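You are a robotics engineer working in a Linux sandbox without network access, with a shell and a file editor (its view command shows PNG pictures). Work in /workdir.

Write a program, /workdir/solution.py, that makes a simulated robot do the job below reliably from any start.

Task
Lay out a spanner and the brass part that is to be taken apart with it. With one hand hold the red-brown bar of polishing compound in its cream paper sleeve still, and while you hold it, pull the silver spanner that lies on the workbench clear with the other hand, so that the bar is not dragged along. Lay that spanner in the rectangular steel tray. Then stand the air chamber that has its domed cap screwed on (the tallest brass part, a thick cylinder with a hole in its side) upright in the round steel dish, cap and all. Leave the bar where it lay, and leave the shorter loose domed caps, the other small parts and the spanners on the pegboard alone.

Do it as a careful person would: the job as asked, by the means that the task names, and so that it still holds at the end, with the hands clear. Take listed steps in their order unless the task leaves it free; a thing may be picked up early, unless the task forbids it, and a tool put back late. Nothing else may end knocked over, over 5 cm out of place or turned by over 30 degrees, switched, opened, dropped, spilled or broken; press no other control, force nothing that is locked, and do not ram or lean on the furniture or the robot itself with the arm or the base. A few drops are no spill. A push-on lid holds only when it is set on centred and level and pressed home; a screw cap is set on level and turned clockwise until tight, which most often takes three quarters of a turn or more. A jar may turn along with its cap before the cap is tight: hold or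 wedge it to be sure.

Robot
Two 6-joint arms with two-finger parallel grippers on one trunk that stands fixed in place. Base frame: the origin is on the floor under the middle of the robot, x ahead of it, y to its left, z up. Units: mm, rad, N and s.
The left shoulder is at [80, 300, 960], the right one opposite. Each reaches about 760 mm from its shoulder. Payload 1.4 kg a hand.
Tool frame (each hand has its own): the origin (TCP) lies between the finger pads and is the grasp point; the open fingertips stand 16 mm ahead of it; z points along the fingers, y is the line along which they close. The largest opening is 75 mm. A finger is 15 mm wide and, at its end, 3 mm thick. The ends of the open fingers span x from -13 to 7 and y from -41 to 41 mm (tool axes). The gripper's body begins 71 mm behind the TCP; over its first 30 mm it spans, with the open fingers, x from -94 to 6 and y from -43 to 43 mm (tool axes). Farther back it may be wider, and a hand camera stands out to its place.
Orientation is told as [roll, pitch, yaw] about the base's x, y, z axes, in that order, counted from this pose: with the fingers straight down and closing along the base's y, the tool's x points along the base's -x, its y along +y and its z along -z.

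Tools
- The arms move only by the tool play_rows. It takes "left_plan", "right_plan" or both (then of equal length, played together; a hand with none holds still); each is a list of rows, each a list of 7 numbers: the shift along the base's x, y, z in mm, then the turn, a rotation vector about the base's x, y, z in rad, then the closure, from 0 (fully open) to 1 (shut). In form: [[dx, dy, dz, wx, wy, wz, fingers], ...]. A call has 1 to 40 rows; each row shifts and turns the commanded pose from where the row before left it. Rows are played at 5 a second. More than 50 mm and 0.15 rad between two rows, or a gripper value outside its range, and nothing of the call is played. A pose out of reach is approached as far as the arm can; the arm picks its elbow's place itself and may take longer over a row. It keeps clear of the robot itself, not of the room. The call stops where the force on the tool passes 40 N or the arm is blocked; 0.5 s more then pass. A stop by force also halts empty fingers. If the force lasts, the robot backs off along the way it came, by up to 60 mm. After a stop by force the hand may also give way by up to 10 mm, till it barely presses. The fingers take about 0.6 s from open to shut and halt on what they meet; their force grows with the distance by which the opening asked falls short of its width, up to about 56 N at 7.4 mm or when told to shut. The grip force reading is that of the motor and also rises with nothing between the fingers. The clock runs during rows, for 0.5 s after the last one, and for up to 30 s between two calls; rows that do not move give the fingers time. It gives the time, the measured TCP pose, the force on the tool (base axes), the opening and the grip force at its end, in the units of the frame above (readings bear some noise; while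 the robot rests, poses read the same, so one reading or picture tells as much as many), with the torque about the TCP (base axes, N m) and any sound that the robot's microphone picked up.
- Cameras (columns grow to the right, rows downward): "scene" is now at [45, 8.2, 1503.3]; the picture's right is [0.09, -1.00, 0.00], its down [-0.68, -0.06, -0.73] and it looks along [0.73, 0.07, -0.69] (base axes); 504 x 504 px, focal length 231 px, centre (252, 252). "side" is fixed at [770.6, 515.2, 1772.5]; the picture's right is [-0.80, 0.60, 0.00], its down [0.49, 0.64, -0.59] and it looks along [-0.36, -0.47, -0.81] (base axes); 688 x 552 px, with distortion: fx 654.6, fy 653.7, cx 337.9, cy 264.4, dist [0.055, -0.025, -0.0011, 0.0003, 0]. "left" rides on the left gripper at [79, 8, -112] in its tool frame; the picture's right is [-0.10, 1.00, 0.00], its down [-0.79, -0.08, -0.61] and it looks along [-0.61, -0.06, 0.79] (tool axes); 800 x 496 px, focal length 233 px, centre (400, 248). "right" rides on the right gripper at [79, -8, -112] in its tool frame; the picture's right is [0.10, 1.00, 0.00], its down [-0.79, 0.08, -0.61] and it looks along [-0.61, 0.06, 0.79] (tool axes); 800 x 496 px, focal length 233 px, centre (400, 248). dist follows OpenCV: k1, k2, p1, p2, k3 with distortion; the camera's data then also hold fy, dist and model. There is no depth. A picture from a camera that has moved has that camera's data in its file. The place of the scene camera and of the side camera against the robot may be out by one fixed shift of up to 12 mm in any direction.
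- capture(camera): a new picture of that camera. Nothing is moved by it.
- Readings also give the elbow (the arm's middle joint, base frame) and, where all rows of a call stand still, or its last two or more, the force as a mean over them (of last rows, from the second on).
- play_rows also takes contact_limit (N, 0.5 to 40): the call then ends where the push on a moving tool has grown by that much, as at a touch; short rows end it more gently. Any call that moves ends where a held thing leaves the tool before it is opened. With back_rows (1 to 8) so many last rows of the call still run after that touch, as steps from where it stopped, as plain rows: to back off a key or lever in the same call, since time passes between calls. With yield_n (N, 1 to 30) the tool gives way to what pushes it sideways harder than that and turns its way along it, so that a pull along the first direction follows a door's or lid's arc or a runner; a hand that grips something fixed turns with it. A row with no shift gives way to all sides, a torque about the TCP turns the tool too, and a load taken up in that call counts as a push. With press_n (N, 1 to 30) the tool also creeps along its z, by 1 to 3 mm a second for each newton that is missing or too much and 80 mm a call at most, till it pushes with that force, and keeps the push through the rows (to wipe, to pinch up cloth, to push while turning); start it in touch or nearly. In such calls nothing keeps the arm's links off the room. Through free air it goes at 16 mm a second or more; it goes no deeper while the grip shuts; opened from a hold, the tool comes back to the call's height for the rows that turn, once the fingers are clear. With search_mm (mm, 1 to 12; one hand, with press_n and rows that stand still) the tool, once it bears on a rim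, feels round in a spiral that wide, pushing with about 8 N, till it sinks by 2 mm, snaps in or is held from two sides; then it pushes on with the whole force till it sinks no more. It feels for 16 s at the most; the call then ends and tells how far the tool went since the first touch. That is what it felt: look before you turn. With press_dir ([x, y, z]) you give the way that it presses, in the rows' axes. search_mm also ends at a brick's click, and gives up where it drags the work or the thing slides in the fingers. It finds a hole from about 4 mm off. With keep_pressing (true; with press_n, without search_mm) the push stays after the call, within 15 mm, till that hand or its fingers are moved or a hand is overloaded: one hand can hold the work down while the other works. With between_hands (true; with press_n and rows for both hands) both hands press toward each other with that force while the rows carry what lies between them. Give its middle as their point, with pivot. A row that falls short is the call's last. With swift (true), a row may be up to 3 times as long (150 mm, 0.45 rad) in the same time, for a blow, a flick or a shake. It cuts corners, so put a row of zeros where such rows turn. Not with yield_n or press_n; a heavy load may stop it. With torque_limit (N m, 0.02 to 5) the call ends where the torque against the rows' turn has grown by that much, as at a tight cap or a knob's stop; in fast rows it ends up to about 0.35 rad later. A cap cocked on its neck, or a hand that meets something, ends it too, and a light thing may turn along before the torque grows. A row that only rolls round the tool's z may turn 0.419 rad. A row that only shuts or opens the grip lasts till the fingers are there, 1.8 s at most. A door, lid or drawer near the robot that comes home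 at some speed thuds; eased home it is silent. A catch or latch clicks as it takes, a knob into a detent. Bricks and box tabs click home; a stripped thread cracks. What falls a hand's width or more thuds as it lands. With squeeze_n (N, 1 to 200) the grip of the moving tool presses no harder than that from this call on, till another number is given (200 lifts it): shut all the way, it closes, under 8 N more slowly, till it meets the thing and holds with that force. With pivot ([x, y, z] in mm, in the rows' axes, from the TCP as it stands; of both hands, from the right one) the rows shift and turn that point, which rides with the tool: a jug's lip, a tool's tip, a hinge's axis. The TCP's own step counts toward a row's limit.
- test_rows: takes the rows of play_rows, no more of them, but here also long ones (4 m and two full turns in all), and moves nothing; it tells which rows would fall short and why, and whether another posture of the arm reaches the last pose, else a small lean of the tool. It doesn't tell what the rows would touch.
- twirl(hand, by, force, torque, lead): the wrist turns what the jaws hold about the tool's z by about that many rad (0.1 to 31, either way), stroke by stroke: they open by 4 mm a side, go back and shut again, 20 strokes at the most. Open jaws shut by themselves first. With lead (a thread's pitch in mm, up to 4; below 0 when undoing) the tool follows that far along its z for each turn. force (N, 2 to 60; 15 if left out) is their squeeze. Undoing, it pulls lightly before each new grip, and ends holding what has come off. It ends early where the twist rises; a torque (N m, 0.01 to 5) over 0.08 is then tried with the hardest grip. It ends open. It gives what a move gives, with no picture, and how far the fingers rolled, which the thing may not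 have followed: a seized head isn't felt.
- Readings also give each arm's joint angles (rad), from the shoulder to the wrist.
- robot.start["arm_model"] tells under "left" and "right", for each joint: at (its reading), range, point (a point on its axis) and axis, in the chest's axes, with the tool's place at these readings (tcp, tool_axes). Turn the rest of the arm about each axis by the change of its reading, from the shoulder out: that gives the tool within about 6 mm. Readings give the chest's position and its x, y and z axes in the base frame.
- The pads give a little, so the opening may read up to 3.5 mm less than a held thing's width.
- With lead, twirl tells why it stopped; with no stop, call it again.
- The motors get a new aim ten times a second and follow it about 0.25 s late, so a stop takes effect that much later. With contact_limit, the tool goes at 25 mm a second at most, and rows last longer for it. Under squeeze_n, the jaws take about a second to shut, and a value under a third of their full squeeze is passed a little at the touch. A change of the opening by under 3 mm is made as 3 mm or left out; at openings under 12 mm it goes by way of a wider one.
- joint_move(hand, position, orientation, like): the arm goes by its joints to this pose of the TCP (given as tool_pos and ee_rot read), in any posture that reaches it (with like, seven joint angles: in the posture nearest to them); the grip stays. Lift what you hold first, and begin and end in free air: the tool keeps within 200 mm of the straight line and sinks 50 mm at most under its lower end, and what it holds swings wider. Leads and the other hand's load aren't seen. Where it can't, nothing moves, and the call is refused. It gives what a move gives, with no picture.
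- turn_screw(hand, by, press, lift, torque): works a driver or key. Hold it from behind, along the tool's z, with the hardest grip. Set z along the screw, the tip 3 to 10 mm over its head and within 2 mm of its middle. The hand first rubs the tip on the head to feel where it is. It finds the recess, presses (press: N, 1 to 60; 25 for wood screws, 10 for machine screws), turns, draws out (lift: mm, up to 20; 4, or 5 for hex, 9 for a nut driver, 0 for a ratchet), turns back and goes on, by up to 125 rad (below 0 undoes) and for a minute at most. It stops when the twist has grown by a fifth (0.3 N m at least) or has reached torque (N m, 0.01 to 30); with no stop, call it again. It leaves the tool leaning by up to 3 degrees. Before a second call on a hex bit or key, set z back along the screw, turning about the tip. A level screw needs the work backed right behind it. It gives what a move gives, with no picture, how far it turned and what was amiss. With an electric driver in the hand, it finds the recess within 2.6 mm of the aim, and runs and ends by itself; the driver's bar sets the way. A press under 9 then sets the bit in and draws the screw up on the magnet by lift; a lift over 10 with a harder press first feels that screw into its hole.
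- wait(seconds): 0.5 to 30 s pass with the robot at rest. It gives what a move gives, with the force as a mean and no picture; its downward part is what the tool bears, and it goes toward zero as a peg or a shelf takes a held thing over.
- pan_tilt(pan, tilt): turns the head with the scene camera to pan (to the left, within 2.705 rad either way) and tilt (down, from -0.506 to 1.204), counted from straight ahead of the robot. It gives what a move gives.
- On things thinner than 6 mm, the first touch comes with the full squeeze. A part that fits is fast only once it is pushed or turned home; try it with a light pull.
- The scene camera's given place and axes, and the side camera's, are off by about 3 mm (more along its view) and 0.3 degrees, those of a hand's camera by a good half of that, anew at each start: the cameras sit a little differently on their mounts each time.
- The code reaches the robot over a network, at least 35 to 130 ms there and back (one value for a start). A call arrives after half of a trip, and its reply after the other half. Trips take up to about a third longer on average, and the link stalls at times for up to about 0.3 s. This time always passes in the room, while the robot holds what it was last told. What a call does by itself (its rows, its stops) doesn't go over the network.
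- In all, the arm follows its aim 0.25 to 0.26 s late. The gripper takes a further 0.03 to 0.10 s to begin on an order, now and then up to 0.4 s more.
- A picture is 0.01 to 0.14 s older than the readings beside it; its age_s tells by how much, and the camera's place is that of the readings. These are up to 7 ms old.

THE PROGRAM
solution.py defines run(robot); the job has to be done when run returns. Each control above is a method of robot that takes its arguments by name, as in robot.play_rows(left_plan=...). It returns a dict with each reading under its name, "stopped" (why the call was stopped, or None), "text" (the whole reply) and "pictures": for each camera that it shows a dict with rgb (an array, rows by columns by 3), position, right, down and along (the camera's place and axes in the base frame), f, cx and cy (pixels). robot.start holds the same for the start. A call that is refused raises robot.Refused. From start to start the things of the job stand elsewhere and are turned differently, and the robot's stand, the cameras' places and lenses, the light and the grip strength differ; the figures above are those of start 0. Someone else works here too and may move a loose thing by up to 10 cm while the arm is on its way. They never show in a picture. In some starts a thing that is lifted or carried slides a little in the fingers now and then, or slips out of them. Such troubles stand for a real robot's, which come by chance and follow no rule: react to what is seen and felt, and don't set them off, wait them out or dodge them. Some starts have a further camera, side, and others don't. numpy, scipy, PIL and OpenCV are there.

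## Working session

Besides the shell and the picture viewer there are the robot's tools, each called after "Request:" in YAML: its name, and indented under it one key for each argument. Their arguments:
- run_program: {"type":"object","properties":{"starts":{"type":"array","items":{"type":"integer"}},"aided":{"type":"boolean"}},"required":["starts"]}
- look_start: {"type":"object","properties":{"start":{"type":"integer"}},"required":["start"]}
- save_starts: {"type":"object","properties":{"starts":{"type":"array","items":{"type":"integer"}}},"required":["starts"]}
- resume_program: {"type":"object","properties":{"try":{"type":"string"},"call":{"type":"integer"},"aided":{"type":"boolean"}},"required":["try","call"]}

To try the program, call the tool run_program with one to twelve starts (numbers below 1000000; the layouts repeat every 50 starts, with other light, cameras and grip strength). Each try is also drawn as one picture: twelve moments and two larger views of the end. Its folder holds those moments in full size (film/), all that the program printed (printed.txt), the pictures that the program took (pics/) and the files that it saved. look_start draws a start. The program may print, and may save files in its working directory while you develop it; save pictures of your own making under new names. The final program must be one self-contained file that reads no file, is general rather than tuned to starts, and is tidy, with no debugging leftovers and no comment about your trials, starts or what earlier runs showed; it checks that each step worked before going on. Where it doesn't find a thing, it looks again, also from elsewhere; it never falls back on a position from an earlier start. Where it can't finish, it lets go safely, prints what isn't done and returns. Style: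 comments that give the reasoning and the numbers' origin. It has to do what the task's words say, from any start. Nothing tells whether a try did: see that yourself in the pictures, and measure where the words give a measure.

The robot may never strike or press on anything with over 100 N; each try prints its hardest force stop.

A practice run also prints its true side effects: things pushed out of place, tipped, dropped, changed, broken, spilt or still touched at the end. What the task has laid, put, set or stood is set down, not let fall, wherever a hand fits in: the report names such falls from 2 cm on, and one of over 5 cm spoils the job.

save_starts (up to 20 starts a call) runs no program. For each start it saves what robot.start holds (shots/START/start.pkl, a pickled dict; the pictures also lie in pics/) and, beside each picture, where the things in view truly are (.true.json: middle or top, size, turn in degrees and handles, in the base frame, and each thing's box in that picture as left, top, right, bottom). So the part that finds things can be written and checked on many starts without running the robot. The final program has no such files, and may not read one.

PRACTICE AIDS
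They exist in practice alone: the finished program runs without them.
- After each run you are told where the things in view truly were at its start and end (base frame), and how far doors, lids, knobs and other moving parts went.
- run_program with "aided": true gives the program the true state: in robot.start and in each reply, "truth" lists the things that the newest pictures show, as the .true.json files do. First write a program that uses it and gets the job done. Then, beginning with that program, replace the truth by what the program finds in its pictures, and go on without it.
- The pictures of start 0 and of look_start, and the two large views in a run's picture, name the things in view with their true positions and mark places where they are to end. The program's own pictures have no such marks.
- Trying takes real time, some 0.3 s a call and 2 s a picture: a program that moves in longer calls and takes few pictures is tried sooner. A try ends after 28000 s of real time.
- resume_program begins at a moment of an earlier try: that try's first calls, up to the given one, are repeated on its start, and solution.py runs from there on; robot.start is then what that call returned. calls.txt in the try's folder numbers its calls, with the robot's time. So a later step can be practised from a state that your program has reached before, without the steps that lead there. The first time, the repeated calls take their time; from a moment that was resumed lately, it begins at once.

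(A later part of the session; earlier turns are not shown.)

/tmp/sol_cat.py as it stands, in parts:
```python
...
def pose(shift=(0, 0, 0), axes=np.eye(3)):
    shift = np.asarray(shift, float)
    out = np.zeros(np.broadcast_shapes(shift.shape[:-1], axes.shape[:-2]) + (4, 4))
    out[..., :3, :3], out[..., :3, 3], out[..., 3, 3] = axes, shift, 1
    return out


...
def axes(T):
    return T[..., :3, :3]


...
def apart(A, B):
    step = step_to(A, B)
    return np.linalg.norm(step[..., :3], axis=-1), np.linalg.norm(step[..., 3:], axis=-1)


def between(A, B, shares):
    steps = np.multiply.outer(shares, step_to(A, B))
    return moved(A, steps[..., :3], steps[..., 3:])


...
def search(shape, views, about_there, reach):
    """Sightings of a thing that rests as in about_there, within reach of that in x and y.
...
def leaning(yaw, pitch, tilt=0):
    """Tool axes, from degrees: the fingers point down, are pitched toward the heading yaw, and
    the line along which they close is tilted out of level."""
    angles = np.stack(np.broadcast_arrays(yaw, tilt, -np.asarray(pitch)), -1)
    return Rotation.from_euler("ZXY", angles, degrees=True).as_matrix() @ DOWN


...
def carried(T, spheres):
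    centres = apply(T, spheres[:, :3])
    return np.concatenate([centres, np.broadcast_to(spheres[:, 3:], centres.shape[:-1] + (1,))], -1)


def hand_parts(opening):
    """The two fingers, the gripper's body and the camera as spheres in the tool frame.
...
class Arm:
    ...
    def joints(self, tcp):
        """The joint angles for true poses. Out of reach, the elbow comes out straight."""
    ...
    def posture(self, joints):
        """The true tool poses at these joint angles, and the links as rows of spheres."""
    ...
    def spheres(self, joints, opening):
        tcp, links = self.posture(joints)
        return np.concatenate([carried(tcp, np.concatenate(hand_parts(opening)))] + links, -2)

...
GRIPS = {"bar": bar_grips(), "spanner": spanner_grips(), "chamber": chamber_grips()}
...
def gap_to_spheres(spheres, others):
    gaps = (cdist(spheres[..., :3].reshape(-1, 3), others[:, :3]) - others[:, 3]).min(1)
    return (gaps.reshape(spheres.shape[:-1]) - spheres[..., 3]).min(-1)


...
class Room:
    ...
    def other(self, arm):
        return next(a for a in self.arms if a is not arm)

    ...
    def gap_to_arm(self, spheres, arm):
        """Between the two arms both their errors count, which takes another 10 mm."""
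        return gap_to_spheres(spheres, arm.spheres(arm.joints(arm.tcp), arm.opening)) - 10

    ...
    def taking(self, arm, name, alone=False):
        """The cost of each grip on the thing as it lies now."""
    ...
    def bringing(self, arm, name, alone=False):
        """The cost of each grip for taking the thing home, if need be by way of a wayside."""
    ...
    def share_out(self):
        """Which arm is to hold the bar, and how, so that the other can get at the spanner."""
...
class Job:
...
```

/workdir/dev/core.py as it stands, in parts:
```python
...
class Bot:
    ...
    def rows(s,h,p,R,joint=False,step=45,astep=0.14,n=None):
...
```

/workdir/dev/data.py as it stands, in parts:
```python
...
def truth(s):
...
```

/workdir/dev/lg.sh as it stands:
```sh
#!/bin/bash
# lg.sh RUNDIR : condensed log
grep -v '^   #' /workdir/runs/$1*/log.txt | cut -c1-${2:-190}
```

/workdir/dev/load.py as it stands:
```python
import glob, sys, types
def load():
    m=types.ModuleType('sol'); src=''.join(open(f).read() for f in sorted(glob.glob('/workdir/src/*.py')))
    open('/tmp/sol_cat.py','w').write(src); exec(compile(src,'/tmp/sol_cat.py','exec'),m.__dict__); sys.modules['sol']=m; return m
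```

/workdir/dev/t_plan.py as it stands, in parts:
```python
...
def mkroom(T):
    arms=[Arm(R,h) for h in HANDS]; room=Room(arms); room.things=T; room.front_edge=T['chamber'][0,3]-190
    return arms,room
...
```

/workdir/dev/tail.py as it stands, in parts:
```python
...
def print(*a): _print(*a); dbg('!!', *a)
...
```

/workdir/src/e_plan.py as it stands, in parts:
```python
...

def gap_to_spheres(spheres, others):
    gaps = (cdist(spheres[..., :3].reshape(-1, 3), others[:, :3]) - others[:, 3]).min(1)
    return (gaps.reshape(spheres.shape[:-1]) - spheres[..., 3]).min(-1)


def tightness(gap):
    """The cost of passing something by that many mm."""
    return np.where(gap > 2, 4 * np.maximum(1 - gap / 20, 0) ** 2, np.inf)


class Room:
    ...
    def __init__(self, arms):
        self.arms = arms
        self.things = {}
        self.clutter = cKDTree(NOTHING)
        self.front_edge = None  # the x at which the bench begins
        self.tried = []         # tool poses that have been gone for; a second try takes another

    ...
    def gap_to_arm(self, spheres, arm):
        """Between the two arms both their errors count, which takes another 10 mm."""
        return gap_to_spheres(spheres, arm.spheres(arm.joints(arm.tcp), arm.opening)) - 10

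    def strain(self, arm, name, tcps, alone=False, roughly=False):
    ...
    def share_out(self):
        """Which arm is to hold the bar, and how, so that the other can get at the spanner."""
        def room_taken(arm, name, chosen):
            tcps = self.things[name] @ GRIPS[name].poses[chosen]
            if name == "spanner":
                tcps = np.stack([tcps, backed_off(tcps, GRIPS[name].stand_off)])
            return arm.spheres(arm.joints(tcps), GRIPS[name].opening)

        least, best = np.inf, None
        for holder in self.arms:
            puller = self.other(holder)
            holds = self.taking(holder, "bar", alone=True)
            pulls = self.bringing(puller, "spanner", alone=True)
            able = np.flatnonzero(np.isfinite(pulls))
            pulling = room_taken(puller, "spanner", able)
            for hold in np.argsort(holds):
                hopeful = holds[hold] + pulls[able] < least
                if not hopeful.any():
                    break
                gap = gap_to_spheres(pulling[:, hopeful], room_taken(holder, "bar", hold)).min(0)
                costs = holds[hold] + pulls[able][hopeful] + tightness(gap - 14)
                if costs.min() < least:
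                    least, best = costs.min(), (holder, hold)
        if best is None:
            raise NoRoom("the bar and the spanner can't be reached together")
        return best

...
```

```bash
cd /workdir/dev; cat > t_self.py <<'E'
from data import *
import re,collections
start,out=pickle.load(open('/workdir/runs/015_start58/probe.pkl','rb'))
class Rb: pass
Rb.start=start; L,R=Job(Rb).arms; names='f1 f2 body cam upper fore wrist'.split()
def parts(a,T): return [carried(T,p) for p in hand_parts(a.opening)]+a.posture(a.joints(T))[1]
PL=parts(L,L.read); print(L.joints(L.read),start['left_joint angles'])
def gaps(T): return np.array([[gap_to_spheres(p,q) for q in PL] for p in parts(R,T)])
B=collections.defaultdict(list); F=collections.defaultdict(list); rows=[]
for g,r in out:
    m=re.search(r'other arm; short by ([\d.]+) mm',r['text'])
    if m:
        T=between(R.read,g,1-float(m[1])/apart(R.read,g)[0]); G=gaps(T); i,j=np.unravel_index(G.argmin(),G.shape); B[names[i],names[j]].append(int(G.min())); rows.append((1,T))
    elif 'every' in r['text']:
        G=gaps(g); i,j=np.unravel_index(G.argmin(),G.shape); F[names[i],names[j]].append(int(G.min())); rows.append((0,g))
    else: print(r['text'][:100])
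for k in B: print('stop',k,sorted(B[k])[::max(1,len(B[k])//14)],max(B[k]),len(B[k]))
for k in F: print('free',k,sorted(F[k])[:14],len(F[k]))
pickle.dump(rows,open('/tmp/self.pkl','wb'))
T=pose((403.2,-63.6,920),axes(pose(axes=leaning(81,24))))
G=gaps(T); i,j=np.unravel_index(G.argmin(),G.shape); print(names[i],names[j],G.min())
E
python t_self.py
```

```text
[-0.59  1.02  0.74  0.63 -0.24  0.81] [0.59, 1.018, 0.0, 0.742, 0.63, 1.325, -0.81]
stop ('body', 'fore') [-5, 4, 8, 8, 8, 9, 9, 9, 11, 13, 14, 15, 15, 15, 17, 17] 17 16
stop ('wrist', 'fore') [-3, 3, 7, 9, 10, 13, 15, 18, 19, 20, 20, 21, 21, 22, 23, 23] 25 63
stop ('f2', 'body') [-23, -20, -16, 2, 4, 4, 7, 9, 11, 13, 16, 16, 19, 21] 21 14
stop ('f1', 'wrist') [4, 7, 7, 13, 14] 14 5
stop ('f1', 'fore') [-2, 11, 12, 14] 14 4
stop ('wrist', 'wrist') [6, 6, 7, 8] 8 4
stop ('f2', 'wrist') [-5, -3, 0, 1, 1, 5, 8, 9] 9 8
stop ('f1', 'body') [-28, -20, -17, -17, -10, -9, -4, -4, -2, 0, 3] 3 11
stop ('body', 'body') [-8, 2, 3, 5, 13] 13 5
stop ('f1', 'f1') [-1] -1 1
stop ('body', 'wrist') [11] 11 1
stop ('f2', 'fore') [1] 1 1
stop ('f1', 'f2') [-14] -14 1
free ('f2', 'body') [-23, -19, -18, -16, -16, -15, -13, -12, -9, -6, 0, 0, 1, 3] 34
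free ('wrist', 'fore') [-5, 1, 3, 7, 10, 14, 15, 16, 16, 18, 19, 20, 20, 21] 41
free ('f2', 'wrist') [2, 6, 14, 15, 15, 24] 6
free ('f2', 'fore') [0, 12, 14, 29, 48] 5
free ('wrist', 'body') [2, 17, 37, 45] 4
free ('f1', 'body') [-21, -18, -18, -11, -8, -5, -4, 0, 33] 9
free ('wrist', 'wrist') [11, 22] 2
free ('f1', 'wrist') [17, 17, 46] 3
free ('body', 'body') [-23, -21, -9, 16, 20, 28, 33, 43] 8
free ('f2', 'f2') [-8, -3] 2
free ('body', 'f1') [-23] 1
free ('body', 'fore') [-3, -2, 9, 9, 13, 23, 31] 7
free ('f1', 'fore') [17, 21] 2
free ('f1', 'f1') [-17] 1
free ('body', 'wrist') [32] 1
wrist fore 14.457502330666316
```

```bash
cd /workdir; python - <<'E'
s=open('src/e_plan.py').read()
old=s[s.index("def gap_to_spheres("):s.index("def tightness(")]
new='''def gap_to_spheres(spheres, others):
    flat = spheres.reshape(-1, 4)
    gaps = [(cdist(part[:, :3], others[:, :3]) - others[:, 3]).min(1) - part[:, 3]
            for part in np.array_split(flat, len(flat) // 10000 + 1)]
    return np.concatenate(gaps).reshape(spheres.shape[:-1]).min(-1)


'''
s=s.replace(old,new)
s=s.replace('''        """Between the two arms both their errors count, which takes another 10 mm."""
        return gap_to_spheres(spheres, arm.spheres(arm.joints(arm.tcp), arm.opening)) - 10
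''','''        return gap_to_spheres(spheres, arm.spheres(arm.joints(arm.tcp), arm.opening)) - self.berth
''')
s=s.replace("tightness(gap - 14)","tightness(gap - self.berth - 4)")
s=s.replace('''        self.tried = [] ''','''        self.berth = 20         # the robot stops its arms when they are about this close
        self.tried = [] ''')
open('src/e_plan.py','w').write(s)
E
cat dev/t_plan.py
```

```text
import sys; sys.path.insert(0,'dev')
from data import *
import multiprocessing as mp
class R:
    start={h+k:v for h,s in HANDS.items() for k,v in (('_tool_pos',[190,570*s,1040]),('_ee_rot',[0,-.2,1.13*s]),('_opening',75))}
def truth2(s):
    try: return truth(s)
    except Exception: return pickle.load(open('/tmp/t4.pkl','rb'))
def desc(name,i):
    G=GRIPS[name].poses[i]; e=Rotation.from_matrix(axes(G)@DOWN).as_euler('ZXY',degrees=True)
    return 'u%3.0f z%2.0f yaw%4.0f t%3.0f p%3.0f'%((G@[-3,0,12,1])[0]+0.01,G[2,3],e[0],e[1],-e[2])
def mkroom(T):
    arms=[Arm(R,h) for h in HANDS]; room=Room(arms); room.things=T; room.front_edge=T['chamber'][0,3]-190
    return arms,room
def job(s):
    arms,room=mkroom(truth(s)); t=time.time()
    h,hold=room.share_out()
    o=f'{s:2d} '
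    if h:
        p=room.other(h); h.read=room.things['bar']@GRIPS['bar'].poses[hold]; h.opening=36; cs=room.bringing(p,'spanner'); pull=cs.argmin(); d=cs.min(); h.note(R.start)
        o+=h.hand[0]+' bar '+desc('bar',hold)+' | sp '+desc('spanner',pull)+' direct %.1f'%d
    o+=' %.1fs'%(time.time()-t); t=time.time()
    cs=room.bringing(arms[0],'chamber'); o+=' | ch %.1f '%cs.min()+desc('chamber',cs.argmin())+' %.1fs'%(time.time()-t)
    return o
if __name__=='__main__':
  with mp.Pool(2) as p:
    for o in p.imap(job,range(30)): print(o,flush=True)
```

```bash
cd /workdir; cat > dev/t_berth.py <<'E'
from t_plan import *
def job(s):
    o=[]
    for b in (10,20,30):
        arms,room=mkroom(truth(s)); room.berth=b
        try: h,hold=room.share_out()
        except NoRoom: o.append('NONE'); continue
        p=room.other(h); c=room.taking(h,'bar',True)[hold]; h.read=room.things['bar']@GRIPS['bar'].poses[hold]; h.opening=36; cs=room.bringing(p,'spanner'); pull=cs.argmin()
        g=room.gap_to_arm(p.spheres(p.joints(room.things['spanner']@GRIPS['spanner'].poses[pull]),48),h)+b
        o.append('%s %.1f+%.1f gap %d'%(h.hand[0],c,cs.min(),g))
    return s,o
with mp.Pool(2) as p:
    for s,o in p.imap(job,range(30)):
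        if len(set(o))>1: print(s,' | '.join(o),flush=True)
E
export OMP_NUM_THREADS=1 OPENBLAS_NUM_THREADS=1; cd dev; timeout 570 python t_berth.py
```

```text
0 l 1.1+8.1 gap 34 | l 1.1+8.1 gap 34 | l 2.6+8.1 gap 45
2 l 4.1+0.1 gap 35 | l 4.1+0.1 gap 45 | l 4.4+0.1 gap 59
3 l 1.3+0.1 gap 37 | l 2.3+0.2 gap 42 | l 4.0+0.1 gap 54
4 l 0.0+0.1 gap 37 | l 0.0+0.2 gap 37 | l 0.3+0.3 gap 45
5 l 0.5+1.5 gap 23 | l 0.5+2.8 gap 32 | l 0.5+4.6 gap 32
7 l 0.4+0.1 gap 44 | l 0.4+0.1 gap 44 | l 0.7+0.1 gap 65
8 l 2.2+0.2 gap 49 | l 2.2+0.2 gap 49 | l 2.2+0.3 gap 50
9 l 4.2+0.3 gap 24 | l 5.9+0.8 gap 38 | l 5.9+1.7 gap 47
11 l 1.2+0.9 gap 36 | l 0.7+2.7 gap 44 | l 1.2+2.6 gap 52
12 r 0.6+6.8 gap 34 | r 1.4+6.8 gap 40 | r 1.4+7.0 gap 50
16 l 4.8+0.8 gap 35 | l 4.8+1.6 gap 35 | l 4.8+3.3 gap 39
17 r 0.2+6.5 gap 50 | r 0.2+6.5 gap 50 | r 0.2+6.6 gap 50
18 l 0.1+0.1 gap 32 | l 0.3+0.1 gap 43 | l 0.3+0.3 gap 53
19 l 0.0+0.4 gap 42 | l 0.1+0.4 gap 51 | l 0.2+0.4 gap 67
23 l 1.3+5.1 gap 45 | l 1.4+5.1 gap 67 | l 1.8+5.1 gap 67
25 l 0.0+1.4 gap 56 | l 0.0+1.4 gap 56 | l 0.0+1.4 gap 68
26 l 0.4+1.8 gap 25 | l 1.0+2.2 gap 32 | l 1.0+4.1 gap 36
```

```bash
cd /workdir; grep -n "Grips(" /tmp/src_v1/e_plan.py | cut -c1-150; grep -A1 "return Grips(across" /tmp/src_v1/e_plan.py | cut -c1-150; awk '/take right spanner/,/put right|recover/' runs/014_start54/log.txt | grep -B5 -A7 gripped | cut -c1-130 | grep -v "^--\|recover\|Trying\|pull_clear"
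```

```text
26:    return Grips(poses, poses, costs, 36, 62, 14, 65, 0)
35:    return Grips(across(offset, yaw + swivel, pitch, tilt, 4, 0, 20),
47:    return Grips(poses, poses, costs, 29, 60, 25, 90, 55)
    return Grips(across(offset, yaw + swivel, pitch, tilt, 4, 0, 20),
                 across(offset, yaw, pitch, tilt, 4, 0, 20), costs, 13.5, 48, 40, 55, 45)
   #33 r n2 d[ 0.   1.6 -4.8] -> [400.9 -22.5 897.4] F[ 0.3 -1.3  4.1] op48.1 g0  
   #34 r n2 d[-0.1  0.4 -5. ] -> [401.  -22.5 897.2] F[3.5 0.3 5.8] op48.1 g0  
   #35 r n2 d[-0.1  1.  -4.9] -> [400.9 -22.3 897.1] F[5.  1.1 8.5] op48.1 g0  
  descended to -2.0 (until -12), off line 0.8
   #36 r n12 d[0. 0. 0.] {'squeeze_n': 40}-> [399.8 -22.  897.1] F[2.5 0.2 8.9] op12.6 g34  
  gripped 12.6
   #38 r n3 d[ 0.  0. 12.] -> [399.8 -22.1 897.5] F[-4.4 -3.8  1.6] op12.6 g34  
   #39 r n2 d[ 0.   0.1 11.6] -> [397.6 -22.7 902.7] F[-4.  -3.2 -1.8] op12.6 g33  
   #40 r n2 d[2.2 0.7 6.4] -> [400.2 -21.4 907.1] F[-3.7 -1.5 -1.6] op12.6 g34  
   #41 r n12 d[   0. -120.    0.] -> [401.3 -87.1 904.9] F[-0.2  0.8 -0.4] op0.0 g0 stopped in row 7 (right hand): the held thing 
   #59 r n2 d[ 0.2  0.8 -5. ] -> [400.2 -60.6 898.9] F[ 1.2 -0.7  2. ] op47.7 g0  
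   #60 r n2 d[-0.8 -0.5 -5.2] -> [400.  -60.4 897.7] F[2.2 0.1 3.9] op47.7 g0  
   #61 r n2 d[-0.1  1.  -4.9] -> [399.9 -60.4 897.4] F[ 1.4 -1.6  6.3] op47.7 g0  
  descended to -0.4 (until -12), off line 1.5
   #62 r n11 d[0. 0. 0.] {'squeeze_n': 40}-> [397.2 -60.1 897.4] F[1.1 0.3 6.9] op12.6 g33  
  gripped 12.6
   #64 r n3 d[ 0.  0. 12.] -> [397.1 -60.2 897.9] F[-3.6 -2.3 -1.3] op12.6 g34  
   #65 r n2 d[ 0.1  0.1 11.5] -> [395.6 -60.6 905.4] F[-2.9 -2.1 -2.2] op12.6 g33  
   #66 r n12 d[ -45.9 -110.9    0. ] -> [ 360.4 -146.9  906.9] F[0.9 0.9 0.3] op0.0 g1 stopped in row 9 (right hand): the held thi
 381s take right spanner 2065
   #82 r n2 d[-0.1  0.7 -5. ] -> [ 368.9 -125.3  898.4] F[ 1.6 -0.1  2.3] op48.1 g0  
   #83 r n2 d[-0.6  1.2 -4.8] -> [ 368.8 -124.3  897.2] F[ 1.9 -0.6  5.1] op47.7 g0  
   #84 r n2 d[-0.5  0.5 -5. ] -> [ 368.9 -124.2  897.1] F[ 4.3 -0.2  8.4] op48.1 g1  
  descended to -1.1 (until -12), off line 0.8
   #85 r n12 d[0. 0. 0.] {'squeeze_n': 40}-> [ 367.2 -124.4  897.1] F[-0.1 -1.   5.1] op12.6 g38  
  gripped 12.6
   #87 r n3 d[ 0.  0. 12.] -> [ 366.1 -124.8  897.5] F[ 1.7 -0.4 -0.4] op12.6 g38  
   #88 r n2 d[ 1.1  0.4 11.6] -> [ 365.6 -125.3  904.3] F[-3.  -0.9 -2.4] op12.6 g38  
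   #89 r n12 d[   0. -120.    0.] -> [ 368.3 -243.5  904.3] F[ 2.5  0.7 -1.4] op12.6 g39  
   #90 r n5 d[ 0.   0.  38.2] -> [ 365.5 -244.2  939.6] F[ 3.1  2.3 -1.8] op12.6 g39  
 439s put right
```

```bash
cd /workdir; dev/lg.sh 014_start55 | sed -n '7,26p' | cut -c1-150; echo; dev/lg.sh 014_start61 | sed -n '8,9p;22,75p' | cut -c1-180
```

```text
  found bar [554.3  92.5 880. ] y-62 t0 edge 0.65 score 0.65 true [552.  99. 893.] y-62 t0
  found spanner [427.5  64.2 880. ] y72 t0 edge 0.55 score 0.55 true [426.  71. 884.] y73 t1
  found tray [ 428.6 -127.5  880. ] y7 t0 edge 0.53 score 0.53 true [ 430. -122.  891.] y7 t0
  found dish [499.8 339.5 880. ] y0 t0 edge 0.53 score 0.45 true [495. 343. 901.] y-85 t0
  found chamber [552.5 182.6 880. ] y0 t0 edge 0.33 score 0.24 true [550. 190. 901.] y-90 t0
  48s hold_bar 
  58s take left bar 553
  grip u24 z22 yaw-0 tilt0 pitch40
  63s travel left [550.4  99.7 962.8]
  view #13 l m0.45 [1.8 2.2 1.7] [1.6 3.8 0.6]
  look bar [554.3  93.3 880. ] y-61 t0 edge 0.40 col 0.99 free 1.00 true [552.  99. 893.] y-62 t0
  descended to +23.7 (until 24), off line 5.6
  view #17 l m0.21 [1.8 2.2 1.7] [1.6 3.8 0.6]
  look bar [431.8 109.7 880. ] y-109 t0 edge 0.27 col 0.40 free 0.49 true [552.  99. 893.] y-62 t0
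!! Trying again: the bar has moved.
  76s recover spanner the bar has moved
  81s find ['spanner', 'tray', 
  81s travel left [ 430.  300. 1100.]
  83s travel right [ 430. -300. 1100.]
  view #23 l m0.79 [-0.9 -3.1 -0.9] [1.6 2.1 0.3]

  found spanner [421.  51. 880.] y-176 t0 edge 0.62 score 0.60 true [418.  41. 884.] y-176 t1
  found tray [ 474.9 -235.3  880. ] y44 t0 edge 0.68 score 0.65 true [ 473. -245.  891.] y44 t0
  gripped 35.9
  82s take right spanner 2120
  grip u0 z17 yaw-172 tilt0 pitch40
  85s travel right [392.8  45.  948.4]
  view #26 r m0.51 [ 2.2  9.  -3.8] [ 0.2 -0.9 -3.3]
  look spanner [419.4  52.1 880. ] y-176 t0 edge 0.42 col 0.81 free 1.00 true [418.  41. 884.] y-176 t1
  descended to +22.1 (until 24), off line 0.8
  view #31 r m0.41 [ 1.4 11.7 -4. ] [ 0.  -0.9 -3.4]
  look spanner [562.2  49.7 880. ] y88 t0 edge 0.45 col 0.50 free 0.83 true [418.  41. 884.] y-176 t1
!! Trying again: the spanner has moved.
 100s recover spanner the spanner has move
 107s find ['spanner', 'tray', 
 107s travel right [ 430. -300. 1100.]
  view #37 r m0.75 [1.7 6.8 0.6] [ 1.   0.6 -3.5]
  found spanner [424.8  51.2 880. ] y-176 t0 edge 0.60 score 0.58 true [418.  41. 884.] y-176 t1
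  found tray [ 473.3 -237.4  880. ] y44 t0 edge 0.72 score 0.72 true [ 473. -245.  891.] y44 t0
  found dish [ 455.  -223.8  880. ] y0 t0 edge 0.31 score 0.29 true [503. 393. 901.] y13 t0
  MISSING chamber [553.3 201.4 880. ] y0 t0 edge 0.11 score 0.00 true [550. 190. 901.] y-90 t0
 126s take right spanner 2120
  grip u0 z17 yaw-172 tilt0 pitch40
 134s travel right [396.6  45.3 948.4]
  view #40 r m0.51 [ 2.4  8.6 -3.3] [ 0.4 -0.8 -3.2]
  look spanner [420.1  51.4 880. ] y-177 t0 edge 0.42 col 0.81 free 1.00 true [418.  41. 884.] y-176 t1
  descended to +25.3 (until 24), off line 1.9
  view #43 r m0.40 [ 1.3 11.5 -4. ] [ 0.  -0.8 -3.2]
  look spanner [419.   52.8 880. ] y-176 t0 edge 0.38 col 0.73 free 1.00 true [418.  41. 884.] y-176 t1
  descended to -2.1 (until -12), off line 0.8
  gripped 12.5
 170s pull_clear right
 187s put right
  view #60 r m0.52 [ 2.7  8.1 -4.2] [ 0.5 -0.5 -3. ] load spanner [431.6  60.9 922.9] y-166 t3 sc 0.43 slip [-8.4  1.3  9.7] 1 true [428.  49. 926.] y-167 t2
 191s travel right [ 469.4 -239.6  950. ]
  view #62 r m0.56 [ 1.8  7.  -0.8] [ 1.8  0.6 -3.1] load spanner [ 475.9 -235.9  958.3] y-166 t3 sc 0.59 slip [-9.8  1.4  8.8] -1 true [ 471. -245.  960.] y-167 t1
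  look tray [ 475.6 -236.9  880. ] y45 t0 edge 0.65 col 0.00 free 0.54 true [ 473. -245.  891.] y44 t0
  descended to +30.5 (until 30), off line 0.9
  view #67 r m0.46 [ 2.4  5.1 -0.9] [ 1.7  0.7 -3.3] load spanner [ 470.6 -238.9  915.2] y-166 t2 sc 0.42 slip [-5.9  1.8  4.7] 1 true [ 471. -247.  916.] y-166 t2
  look tray [ 475.4 -237.9  880. ] y44 t0 edge 0.65 col 1.00 free 0.61 true [ 473. -245.  891.] y44 t0
  descended to +2.4 (until -15), off line 5.1
  view #74 r m0.63 [ 2.5  8.1 -0.9] [ 1.7  0.5 -4.1] load spanner [ 480.8 -233.2  886.4] y-167 t2 sc 0.00 slip [-5.9  1.8  4.7] 1 true [ 481. -244.  888.] y-167 t1
  view #79 r m0.48 [ 1.7  7.  -1.3] [ 1.9  0.8 -3.1]
  look spanner [ 482.  -236.3  886.8] y-168 t1 edge 0.48 col 0.79 free 0.68 true [ 481. -244.  888.] y-167 t1
 386s travel right [ 430. -300. 1100.]
 389s release_bar 
 395s travel left [ 430.  300. 1100.]
 397s find []
 397s travel left [ 430.  300. 1100.]
 397s travel right [ 430. -300. 1100.]
  view #86 l m0.79 [ 1.4 13.3  1.6] [ 2.1  2.  -5. ]
  view #87 r m0.76 [1.2 8.  0.5] [ 1.3  0.4 -3.3]
  found bar [584.2  -4.  880. ] y116 t0 edge 0.70 score 0.70 true [580. -12. 893.] y116 t0
  found tray [ 479.2 -235.7  880. ] y43 t0 edge 0.67 score 0.61 true [ 477. -245.  891.] y43 t0
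  found dish [505.3 406.6 880. ] y0 t0 edge 0.50 score 0.40 true [503. 393. 901.] y13 t0
  found chamber [553.3 200.5 880. ] y0 t0 edge 0.43 score 0.34 true [550. 190. 901.] y-90 t0
 406s take left chamber 52
```

```bash
cd /workdir; ls; ls dev src runs | head -150; wc -l src/*; cat dev/build.sh; cat dev/tail.py
```

```text
__pycache__
dev
pics
runs
shots
solution.py
src
start0
dev:
__pycache__
a_.py
build.sh
core.py
data.py
fit_ch.py
fit_sp.py
kin.py
lg.sh
load.py
mem.py
mont.py
reg.py
replay.py
states.py
sum.sh
summ.py
t_berth.py
t_clut.py
t_det.py
t_fix.py
t_plan.py
t_reg.py
t_seat.py
t_seat2.py
t_self.py
tail.py
viz.py
vs.py

runs:
003_start0
004_start0
005_start1
005_start13
005_start17
005_start2
005_start21
005_start4
005_start5
005_start8
006_start1
007_start1
008_start10
008_start13
008_start20
008_start25
008_start3
008_start6
009_start10
010_start10
011_start0
011_start10
011_start12
011_start13
011_start17
011_start23
012_start12
013_start0
013_start10
013_start13
013_start17
013_start23
014_start51
014_start52
014_start54
014_start55
014_start57
014_start58
014_start59
014_start61
015_start58

src:
a_head.py
b_view.py
c_shapes.py
d_arm.py
e_plan.py
f_job.py
   98 src/a_head.py
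  224 src/b_view.py
  287 src/c_shapes.py
  206 src/d_arm.py
  289 src/e_plan.py
  397 src/f_job.py
 1501 total
#!/bin/bash
# build.sh [final]
cd /workdir
cat src/*.py > solution.py
if [ "$1" != final ]; then
  echo "DEV_WRAP = [n for n in 'survey travel take hold_bar release_bar put pull_clear recover find leave'.split() if hasattr(Job, n)]" >> solution.py
  cat dev/tail.py >> solution.py
  [ -n "$1" ] && cat "$1" >> solution.py
fi
python -m py_compile solution.py && echo built $(wc -l < solution.py) lines


# ======================= dev only =======================
import pickle as _pk, time as _tm, traceback as _tb, sys as _sys
np.set_printoptions(precision=1, suppress=True, linewidth=200)
_LOG = open('log.txt', 'w', buffering=1); _CALLS = []; _N = [0]; _T0 = _tm.time()
def dbg(*a): _LOG.write(' '.join(map(str, a))+'\n')
_NAMES = {'bar':'bar of polishing compound','spanner':'13 mm spanner','tray':'steel parts tray','dish':'steel parts dish','chamber':'air chamber'}
class _Rec:
    def __init__(s, r): s.r = r; s.start = r.start; s.Refused = r.Refused; _CALLS.append(('start', {}, r.start)); s.truth = {}
    def __getattr__(s, n):
        f = getattr(s.r, n)
        def g(**k):
            r = f(**k); _CALLS.append((n, k, r))
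            for t in r.get('truth') or []: s.truth[t['name']] = t
            if n == 'play_rows':
                h = 'left' if 'left_plan' in k else 'right'; rows = np.array(k[h+'_plan'])
                ex = {a: b for a, b in r.items() if 'hand' in a}
                dbg('   #%d %s n%d d%s %s-> %s F%s op%.1f g%.0f %s %s' % (len(_CALLS)-1, h[0], len(rows), rows[:, :3].sum(0), {a: b for a, b in k.items() if 'plan' not in a} or '', np.array(r[h+'_tool_pos']), np.array(r[h+'_force']), r[h+'_opening'], r[h+'_grasp_force'], r['stopped'] or '', ex or ''))
            return r
        return g
def _wrap(cls, name, after=None):
    f = getattr(cls, name)
    def g(self, *a, **k):
        d = ' '.join(getattr(x, 'hand', None) or (str(place(x)) if isinstance(x, np.ndarray) and x.shape == (4, 4) else str(x)[:20]) for x in a)
        if not after: dbg('%4.0fs' % (_tm.time()-_T0), name, d)
        r = f(self, *a, **k)
        if after: after(self, a, r)
        return r
    setattr(cls, name, g)
_VIEWS = []; _M = [0]
def _true(name):
    t = _JOB[0].truth.get(_NAMES.get(name))
    return 'true %s y%.0f t%.0f' % (np.array(t['centre']), t['yaw'], t['tilt']) if t else ''
def _show(name, T):
    a = T[:3, 0] if SHAPES[name].period else T[:3, 2]
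    return '%s %s y%.0f t%.0f' % (name, place(T), np.degrees(np.arctan2(a[1], a[0])), np.degrees(np.arccos(np.clip(T[2, 2], -1, 1))))
def _after_reg(b, a, r): _M[0] = r[1]
_wrap(BenchMap, 'register', _after_reg)
def _after_view(job, a, v):
    arm = a[0]; v.n = len(_CALLS)-1; v.held = (arm.load, arm.tcp @ arm.seat) if arm.load else None; v.tcp = arm.tcp; _VIEWS.append(v); v.found = []
    s = ''
    if arm.load:
        d = step_to(arm.first_seat, arm.seat)
        s = ' load %s sc %.2f slip %s %.0f %s' % (_show(*v.held), _SS[0], d[:3], np.degrees(d[4]), _true(arm.load))
    dbg('  view #%d %s m%.2f %s %s' % (v.n, arm.hand[0], _M[0], arm.shift, np.degrees(arm.spin)) + s)
_wrap(Job, 'hand_view', _after_view)
_SS = [0]; _ms = Job.measure_seat
def _ms2(job, arm, view):
    _ms(job, arm, view); _SS[0] = likeness(SHAPES[arm.load], [view], (arm.tcp @ arm.seat)[None], .3)[0]
Job.measure_seat = _ms2
_look = Job.look
def _look2(job, arm, name):
    try: _look(job, arm, name)
    finally:
        v = _VIEWS[-1]; T = job.things[name]; v.found.append((SHAPES[name], T)); S = SHAPES[name]
        dbg('  look %s edge %.2f col %.2f free %.2f' % (_show(name, T), likeness(S, [v], T[None], .25)[0], colour_fit(S, [v], T[None])[0], sample(v.free, v.project(apply(T, S.points))).mean()), _true(name))
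Job.look = _look2
_spot = Job.spot
def _spot2(job, name, views, thorough):
    r = _spot(job, name, views, thorough); S = SHAPES[name]
    if name in job.things:
        T = job.things[name]; e = likeness(S, views, T[None], .25)[0]
        dbg('  %s %s edge %.2f score %.2f' % ('found' if r else 'MISSING', _show(name, T), e, e*colour_fit(S, views, T[None])[0]), _true(name))
        for v in views:
            if hasattr(v, 'found') and r: v.found.append((S, T))
    else: dbg('  MISSING', name)
    return r
Job.spot = _spot2
_wrap(Arm, 'descend', lambda j, a, r: dbg('  descended to %+.1f (until %d), off line %.1f' % (r, a[2], apart(j.tcp, moved(a[0], r*a[1]))[0])))
_take = Job.take
def _take2(job, arm, name, i):
    G = GRIPS[name].poses[i]; e = Rotation.from_matrix(axes(G)@DOWN).as_euler('ZXY', degrees=True)
    dbg('  grip u%.0f z%.0f yaw%.0f tilt%.0f pitch%.0f' % ((G@[-3, 0, 12, 1])[0], G[2, 3], e[0], e[1], -e[2]))
    _take(job, arm, name, i); dbg('  gripped %.1f' % arm.opening)
Job.take = _take2
for _n in DEV_WRAP: _wrap(Job, _n)
import builtins as _bi
_print = _bi.print
def print(*a): _print(*a); dbg('!!', *a)
_JOB = [None]; _run = run
def _draw(v):
    im = np.clip(np.exp(v.log)-8, 0, 255).astype(np.uint8)
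    im[cv2.morphologyEx(np.uint8(v.free), cv2.MORPH_GRADIENT, disc(1)) > 0] = (0, 0, 255)
    for shape, T in v.found + ([(SHAPES[v.held[0]], v.held[1])] if v.held else []):
        P, _, f = shape.contour(T[None], place(v.camera), 1)
        for u in v.project(P[0][f[0]])+.5:
            if 0 <= u[0] < im.shape[1] and 0 <= u[1] < im.shape[0]: im[int(u[1]), int(u[0])] = (255, 0, 255)
    cv2.putText(im, '#%d' % v.n, (5, 25), 0, .8, (255, 255, 0), 2)
    cv2.imwrite('v%03d.png' % v.n, np.ascontiguousarray(im[..., ::-1]))
def run(robot):
    _JOB[0] = _Rec(robot)
    try: _run(_JOB[0])
    except Exception:
        dbg(_tb.format_exc()[-700:]); _print(_tb.format_exc()[-200:])
    for v in _VIEWS: _draw(v)
    _pk.dump(_CALLS, open('calls.pkl', 'wb'))
    _pk.dump([dict(n=v.n, camera=v.camera, free=np.uint8(v.free), tcp=v.tcp, held=v.held, found=[T for _, T in v.found]) for v in _VIEWS], open('views.pkl', 'wb'))
    dbg('done %.0fs' % (_tm.time()-_T0))
```

```bash
cd /workdir; cat src/a_head.py src/b_view.py
```

```text
"""Lay the spanner in the tray while the bar is held, then stand the air chamber in the dish.

Units are mm, rad and N. Places are told in the bench map: the base frame as the head camera
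sees it. The hands' readings are several degrees off, so each hand picture is matched to the
mottling of the bench top in that map, which tells where the hand truly is.
"""
from collections import namedtuple
from contextlib import suppress

import cv2
import numpy as np
from scipy.interpolate import interp1d
from scipy.spatial import cKDTree
from scipy.spatial.distance import cdist
from scipy.spatial.transform import Rotation

BENCH = 880.0                       # height of the bench top; the fingers confirm it by touch
EX, EY, UP = np.eye(3)
HANDS = {"left": 1, "right": -1}    # the side of the base's y that each shoulder is on


class Setback(Exception):
    """A step did not work out, and is worth another try."""


class NoRoom(Setback):
    """No grip or no way is free."""


class GiveUp(Exception):
    """The job cannot be taken further."""


# ---------------------------------------------------------------- poses
# A pose is a 4 x 4 matrix. All helpers also take stacks of them.

def unit(v):
    return v / np.maximum(np.linalg.norm(v, axis=-1, keepdims=True), 1e-9)


def dot(a, b):
    return (a * b).sum(-1)


def pose(shift=(0, 0, 0), axes=np.eye(3)):
    shift = np.asarray(shift, float)
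    out = np.zeros(np.broadcast_shapes(shift.shape[:-1], axes.shape[:-2]) + (4, 4))
    out[..., :3, :3], out[..., :3, 3], out[..., 3, 3] = axes, shift, 1
    return out


def turn(vector):
    vector = np.asarray(vector, float)
    matrices = Rotation.from_rotvec(vector.reshape(-1, 3)).as_matrix()
    return matrices.reshape(vector.shape[:-1] + (3, 3))


def about(axis, angle):
    return turn(np.multiply.outer(angle, axis))


def place(T):
    return T[..., :3, 3]


def axes(T):
    return T[..., :3, :3]


def apply(T, points):
    return points @ np.swapaxes(axes(T), -1, -2) + place(T)[..., None, :]


def moved(T, shift=(0, 0, 0), spin=(0, 0, 0)):
    """T shifted, and turned about its own origin, in the outer frame's axes."""
    return pose(place(T) + shift, turn(spin) @ axes(T))


def step_to(A, B):
    """The shift and the rotation vector that take A to B, as six numbers."""
    spin = Rotation.from_matrix(axes(B) @ np.swapaxes(axes(A), -1, -2)).as_rotvec()
    return np.concatenate([place(B) - place(A), spin], -1)


def apart(A, B):
    step = step_to(A, B)
    return np.linalg.norm(step[..., :3], axis=-1), np.linalg.norm(step[..., 3:], axis=-1)


def between(A, B, shares):
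    steps = np.multiply.outer(shares, step_to(A, B))
    return moved(A, steps[..., :3], steps[..., 3:])


def combinations(*values):
    return [v.ravel() for v in np.meshgrid(*values, indexing="ij")]


# ---------------------------------------------------------------- pictures

CORNERS = 0.8 * np.column_stack(combinations(*[(-1, 1)] * 3))   # stand in for a unit sphere


def blur(image, sigma):
    return cv2.GaussianBlur(image, (0, 0), sigma)


def sample(image, uv):
    """Image values at any array of (column, row); zero outside the image."""
    flat = np.asarray(uv, np.float32).reshape(-1, 2)
    # cv2.remap takes no more than 32767 rows or columns, hence the folding.
    folded = np.pad(flat, ((0, -len(flat) % 1024), (0, 0))).reshape(-1, 1024, 2)
    values = cv2.remap(image, folded, None, cv2.INTER_LINEAR).reshape((-1,) + image.shape[2:])
    return values[:len(flat)].reshape(uv.shape[:-1] + image.shape[2:])


def disc(radius):
    return cv2.getStructuringElement(cv2.MORPH_ELLIPSE, (2 * radius + 1,) * 2)


class View:
    """One picture with its camera's pose. Log colours make all cues free of the exposure."""

    def __init__(self, picture):
        self.log = np.log(picture["rgb"].astype(np.float32) + 8)
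        red, green, blue = np.moveaxis(blur(self.log, 0.6), 2, 0)
        self.colour = np.dstack([(red + green + blue) / 3, red - green, green - blue])
        self.ground = None          # the bare bench's colour in each cell of the bench map
        self.camera = pose(picture["position"], Rotation.from_matrix(np.column_stack(
            [picture["right"], picture["down"], picture["along"]])).as_matrix())
        self.focal = picture["f"]
        self.centre = np.array([picture["cx"], picture["cy"]]) - 0.5
        self.free = np.pad(np.ones(np.subtract(self.log.shape[:2], 4), np.float32), 2)
        self.fields = {}

    def project(self, points):
        local = (points - place(self.camera)) @ axes(self.camera)
        return local[..., :2] * self.focal / np.maximum(local[..., 2:], 1e-3) + self.centre

    def hide(self, spheres):
        """Leave out of all judging what the convex hull of these spheres covers."""
        points = (spheres[:, None, :3] + spheres[:, None, 3:] * CORNERS).reshape(-1, 3)
        ahead = points[(points - place(self.camera)) @ self.camera[:3, 2] > 10]
        if len(ahead):
            hull = cv2.convexHull(np.clip(self.project(ahead), -5000, 5000).astype(np.int32))
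            cv2.polylines(cv2.fillConvexPoly(self.free, hull, 0), [hull], True, 0, 5)
            self.fields = {}

    def edges(self, sigma):
        """Per pixel: the edge direction at twice its angle, and whether the pixel is of use.

        Doubling the angle drops the edge's sign, as steel may be lighter or darker than its
        ground. The strength levels off softly, so that glints don't outvote faint outlines.
        """
        sigma = round(2 * sigma) / 2
        if sigma not in self.fields:
            dy, dx = np.gradient(blur(self.log, 0.8), axis=(0, 1))
            xx, xy, yy = [(a * b).mean(2) for a, b in ((dx, dx), (dx, dy), (dy, dy))]
            tensor = np.dstack([xx - yy, 2 * xy, xx + yy]) * self.free[..., None]
            grain = max(np.median(xx + yy), 0.006 ** 2)
            if sigma:
                tensor = blur(tensor, sigma)
            power = tensor[..., 2:] + 1e-9
            strength = np.sqrt(power) / (np.sqrt(power) + 3 * np.sqrt(grain))
            self.fields[sigma] = np.dstack([tensor[..., :2] / power * strength, self.free])
        return self.fields[sigma]


class BenchMap:
    """The bench top as the head camera saw it, laid out flat."""

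    CELL = 2.0                          # finer than the head camera's 3 mm a pixel
    CORNER = np.array([260.0, -760.0])  # the map covers all that the arms can reach

    def __init__(self, view):
        x, y = np.meshgrid(np.arange(350) * self.CELL, np.arange(760) * self.CELL)
        self.cells = np.dstack([x + self.CORNER[0], y + self.CORNER[1], 0 * x + BENCH])
        self.mottling, self.smooth = self.flatten(view)
        self.bare = self.bare_in(view)
        self.learn_ground(view)

    @classmethod
    def cell_of(cls, points):
        return (points[..., :2] - cls.CORNER) / cls.CELL

    def bare_in(self, view):
        """The cells in which a view shows the bare bench."""
        smooth = self.flatten(view)[1] > 0
        # Most of what is smooth 450 to 700 mm ahead is bench; its hue tells the rest of it.
        hue = sample(blur(view.colour, 1), view.project(self.cells))[..., 1:]
        ahead = smooth & (abs(self.cells[..., 0] - 575) < 125)
        if not ahead.any():
            return ahead
        alike = smooth & (abs(hue - np.median(hue[ahead], 0)) < (0.09, 0.2)).all(2)
        # The floors of tray and dish are smooth too, but are islands of under 20000 mm2.
        _, labels, stats, _ = cv2.connectedComponentsWithStats(alike.astype(np.uint8))
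        return alike & (stats[labels, cv2.CC_STAT_AREA] * self.CELL ** 2 > 25000)

    def clutter(self, views, known):
        """Points 8 mm apart that fill whatever else may stand on the bench.

        A line of sight that ends on bare bench has passed through air, and nothing stands over
        air. The known things, given as points, count as air, and so does all before the bench.
        """
        bare = [np.float32(self.bare_in(view)) for view in views]
        behind_edge = np.maximum.accumulate(cv2.dilate(bare[0], np.ones((151, 1))), 1)
        in_sight = sample(views[0].free, views[0].project(self.cells))
        standing = cv2.erode(np.uint8(behind_edge * in_sight), disc(6))
        for points in known:
            hull = cv2.convexHull(self.cell_of(points).astype(np.int32))
            cv2.polylines(cv2.fillConvexPoly(standing, hull, 0), [hull], True, 0, 16)
        standing, found = standing[::4, ::4], []
        for height in range(0, 200, 8):
            level = self.cells[::4, ::4] + height * UP
            for view, mask in zip(views, bare):
                eye = place(view.camera)
                landing = eye + (level - eye) * (eye[2] - BENCH) / max(eye[2] - BENCH - height, 1)
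                standing = standing * (sample(mask, self.cell_of(landing)) < 0.5)
            # Stains and shadows come out as slivers or up to 16 mm high, and are not counted.
            standing = cv2.morphologyEx(standing, cv2.MORPH_OPEN, np.ones((3, 3)))
            if height > 16:
                found.append(level[standing > 0])
        return np.concatenate(found)

    def learn_ground(self, view):
        """Sheen and shade change the bench's colour from place to place and view to view."""
        uv = view.project(self.cells)
        weight = (self.bare * (sample(view.free, uv) > 0.99)).astype(np.float32)[..., None]
        colour = sample(view.colour, uv) * weight
        overall = colour.sum((0, 1)) / (weight.sum() + 1e-6)
        sigma = 35 / self.CELL
        view.ground = (blur(colour, sigma) + 0.01 * overall) / (blur(weight, sigma)[..., None] + 0.01)

    def flatten(self, view):
        """The mottling that a view shows in each cell, and the cells where it shows it."""
        uv = view.project(self.cells)
        offset = self.cells - place(view.camera)
        depth = offset @ view.camera[:3, 2]
        pixel_length = depth / view.focal * np.linalg.norm(offset, axis=2) / -offset[..., 2]
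        grey = view.log.mean(2)
        # Near a hand camera a cell spans several pixels, which must be averaged first.
        grey = np.where(depth < 0.6 * self.CELL * view.focal,
                        sample(blur(grey, 1.6), uv), sample(blur(grey, 0.6), uv))
        # Mottles are about 15 mm across and change by under 3 % a mm; things have steeper edges.
        seen = (sample(view.free, uv) > 0.99) & (pixel_length < 9)
        steep = np.hypot(*np.gradient(blur(grey, 1))) > 0.03 * self.CELL
        smooth = cv2.erode((seen & ~steep).astype(np.uint8), disc(2))
        smooth = cv2.morphologyEx(smooth, cv2.MORPH_OPEN, disc(3)).astype(np.float32)

        def mean(values, mm):
            return blur(values * smooth, mm / self.CELL) / (blur(smooth, mm / self.CELL) + 1e-4)

        # A band pass removes grain and lighting; damping by its local power tames shadows.
        band = mean(grey, 2.5) - mean(grey, 12)
        power = mean(band ** 2, 15)
        usual = np.median(power[smooth > 0]) if smooth.any() else 1.0
        return (2 * band * np.sqrt(usual) / (power + usual) * smooth).astype(np.float32), smooth

    def register(self, view, tcp, guess=None):
        """Put a hand's view where its mottling matches the map's.

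        Returns the correction (shift, and turn about the TCP) and the correlation reached.
        Without a guess, all turns up to 9 degrees are tried.
        """
        as_read = view.camera
        lever = place(as_read) - tcp

        def camera(fix):
            return pose(tcp + fix[:3] + turn(fix[3:]) @ lever, turn(fix[3:]) @ axes(as_read))

        def rays(fix, count):
            view.camera = camera(fix)
            values, smooth = self.flatten(view)
            chosen = np.flatnonzero(smooth)
            chosen = chosen[::len(chosen) // count + 1]
            offsets = self.cells.reshape(-1, 3)[chosen] - place(view.camera)
            return offsets @ turn(fix[3:]), values.ravel()[chosen]

        def landing(fix, directions):
            spin = turn(fix[3:])
            eye, down = tcp + fix[:3] + spin @ lever, directions @ spin.T
            return self.cell_of(eye + down * (BENCH - eye[2]) / np.minimum(down[:, 2:], -1e-3))

        def refine(fix, directions, values, layers):
            # Gauss-Newton, tied weakly to the start so that a narrow view cannot wander off.
            start, tie = fix, 10 / np.array([6, 6, 6, 0.04, 0.04, 0.04]) ** 2
            nudges = np.diag([0.1, 0.1, 0.1, 1e-4, 1e-4, 1e-4])
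            for _ in range(12):
                cells = landing(fix, directions)
                found = sample(layers, cells)
                mapped, slope, weight = found[:, 0], found[:, 1:3], found[:, 3]
                match = weight @ (values * mapped) / np.sqrt(
                    (weight @ values ** 2 + 20) * (weight @ mapped ** 2 + 20))
                miss = values - match * mapped
                jacobian = np.array([dot(landing(fix + n, directions) - cells, slope) / n.sum()
                                     for n in nudges])
                weighted = jacobian * weight / (1 + miss ** 2)
                fix = fix + np.linalg.solve(weighted @ jacobian.T * max(match, 0.3) + np.diag(tie),
                                            weighted @ miss - tie * (fix - start))
            return fix, match

        def layers_of(mottling):
            return np.dstack([mottling, *np.gradient(mottling)[::-1],
                              cv2.erode(self.smooth, disc(1))])

        coarse = layers_of(blur(self.mottling, 1.5))
        directions, values = rays(np.zeros(6) if guess is None else guess, 3000)
        if len(values) < 300:
            return guess, 0.0
        starts = [guess]
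        if guess is None:
            spins = np.radians(np.transpose(combinations(*[np.arange(-9, 9.1, 1.5)] * 3)))
            tries = np.pad(spins[np.linalg.norm(spins, axis=1) < np.radians(9.1)], ((0, 0), (3, 0)))
            fits = [values @ sample(coarse, landing(t, directions))[:, 0] for t in tries]
            starts = tries[np.argsort(fits)[-30:]]
        fix = max((refine(s, directions, values, coarse) for s in starts), key=lambda r: r[1])[0]
        fix, match = refine(fix, *rays(fix, 20000), layers_of(self.mottling))
        view.camera = camera(fix)
        self.learn_ground(view)
        return fix, match
```

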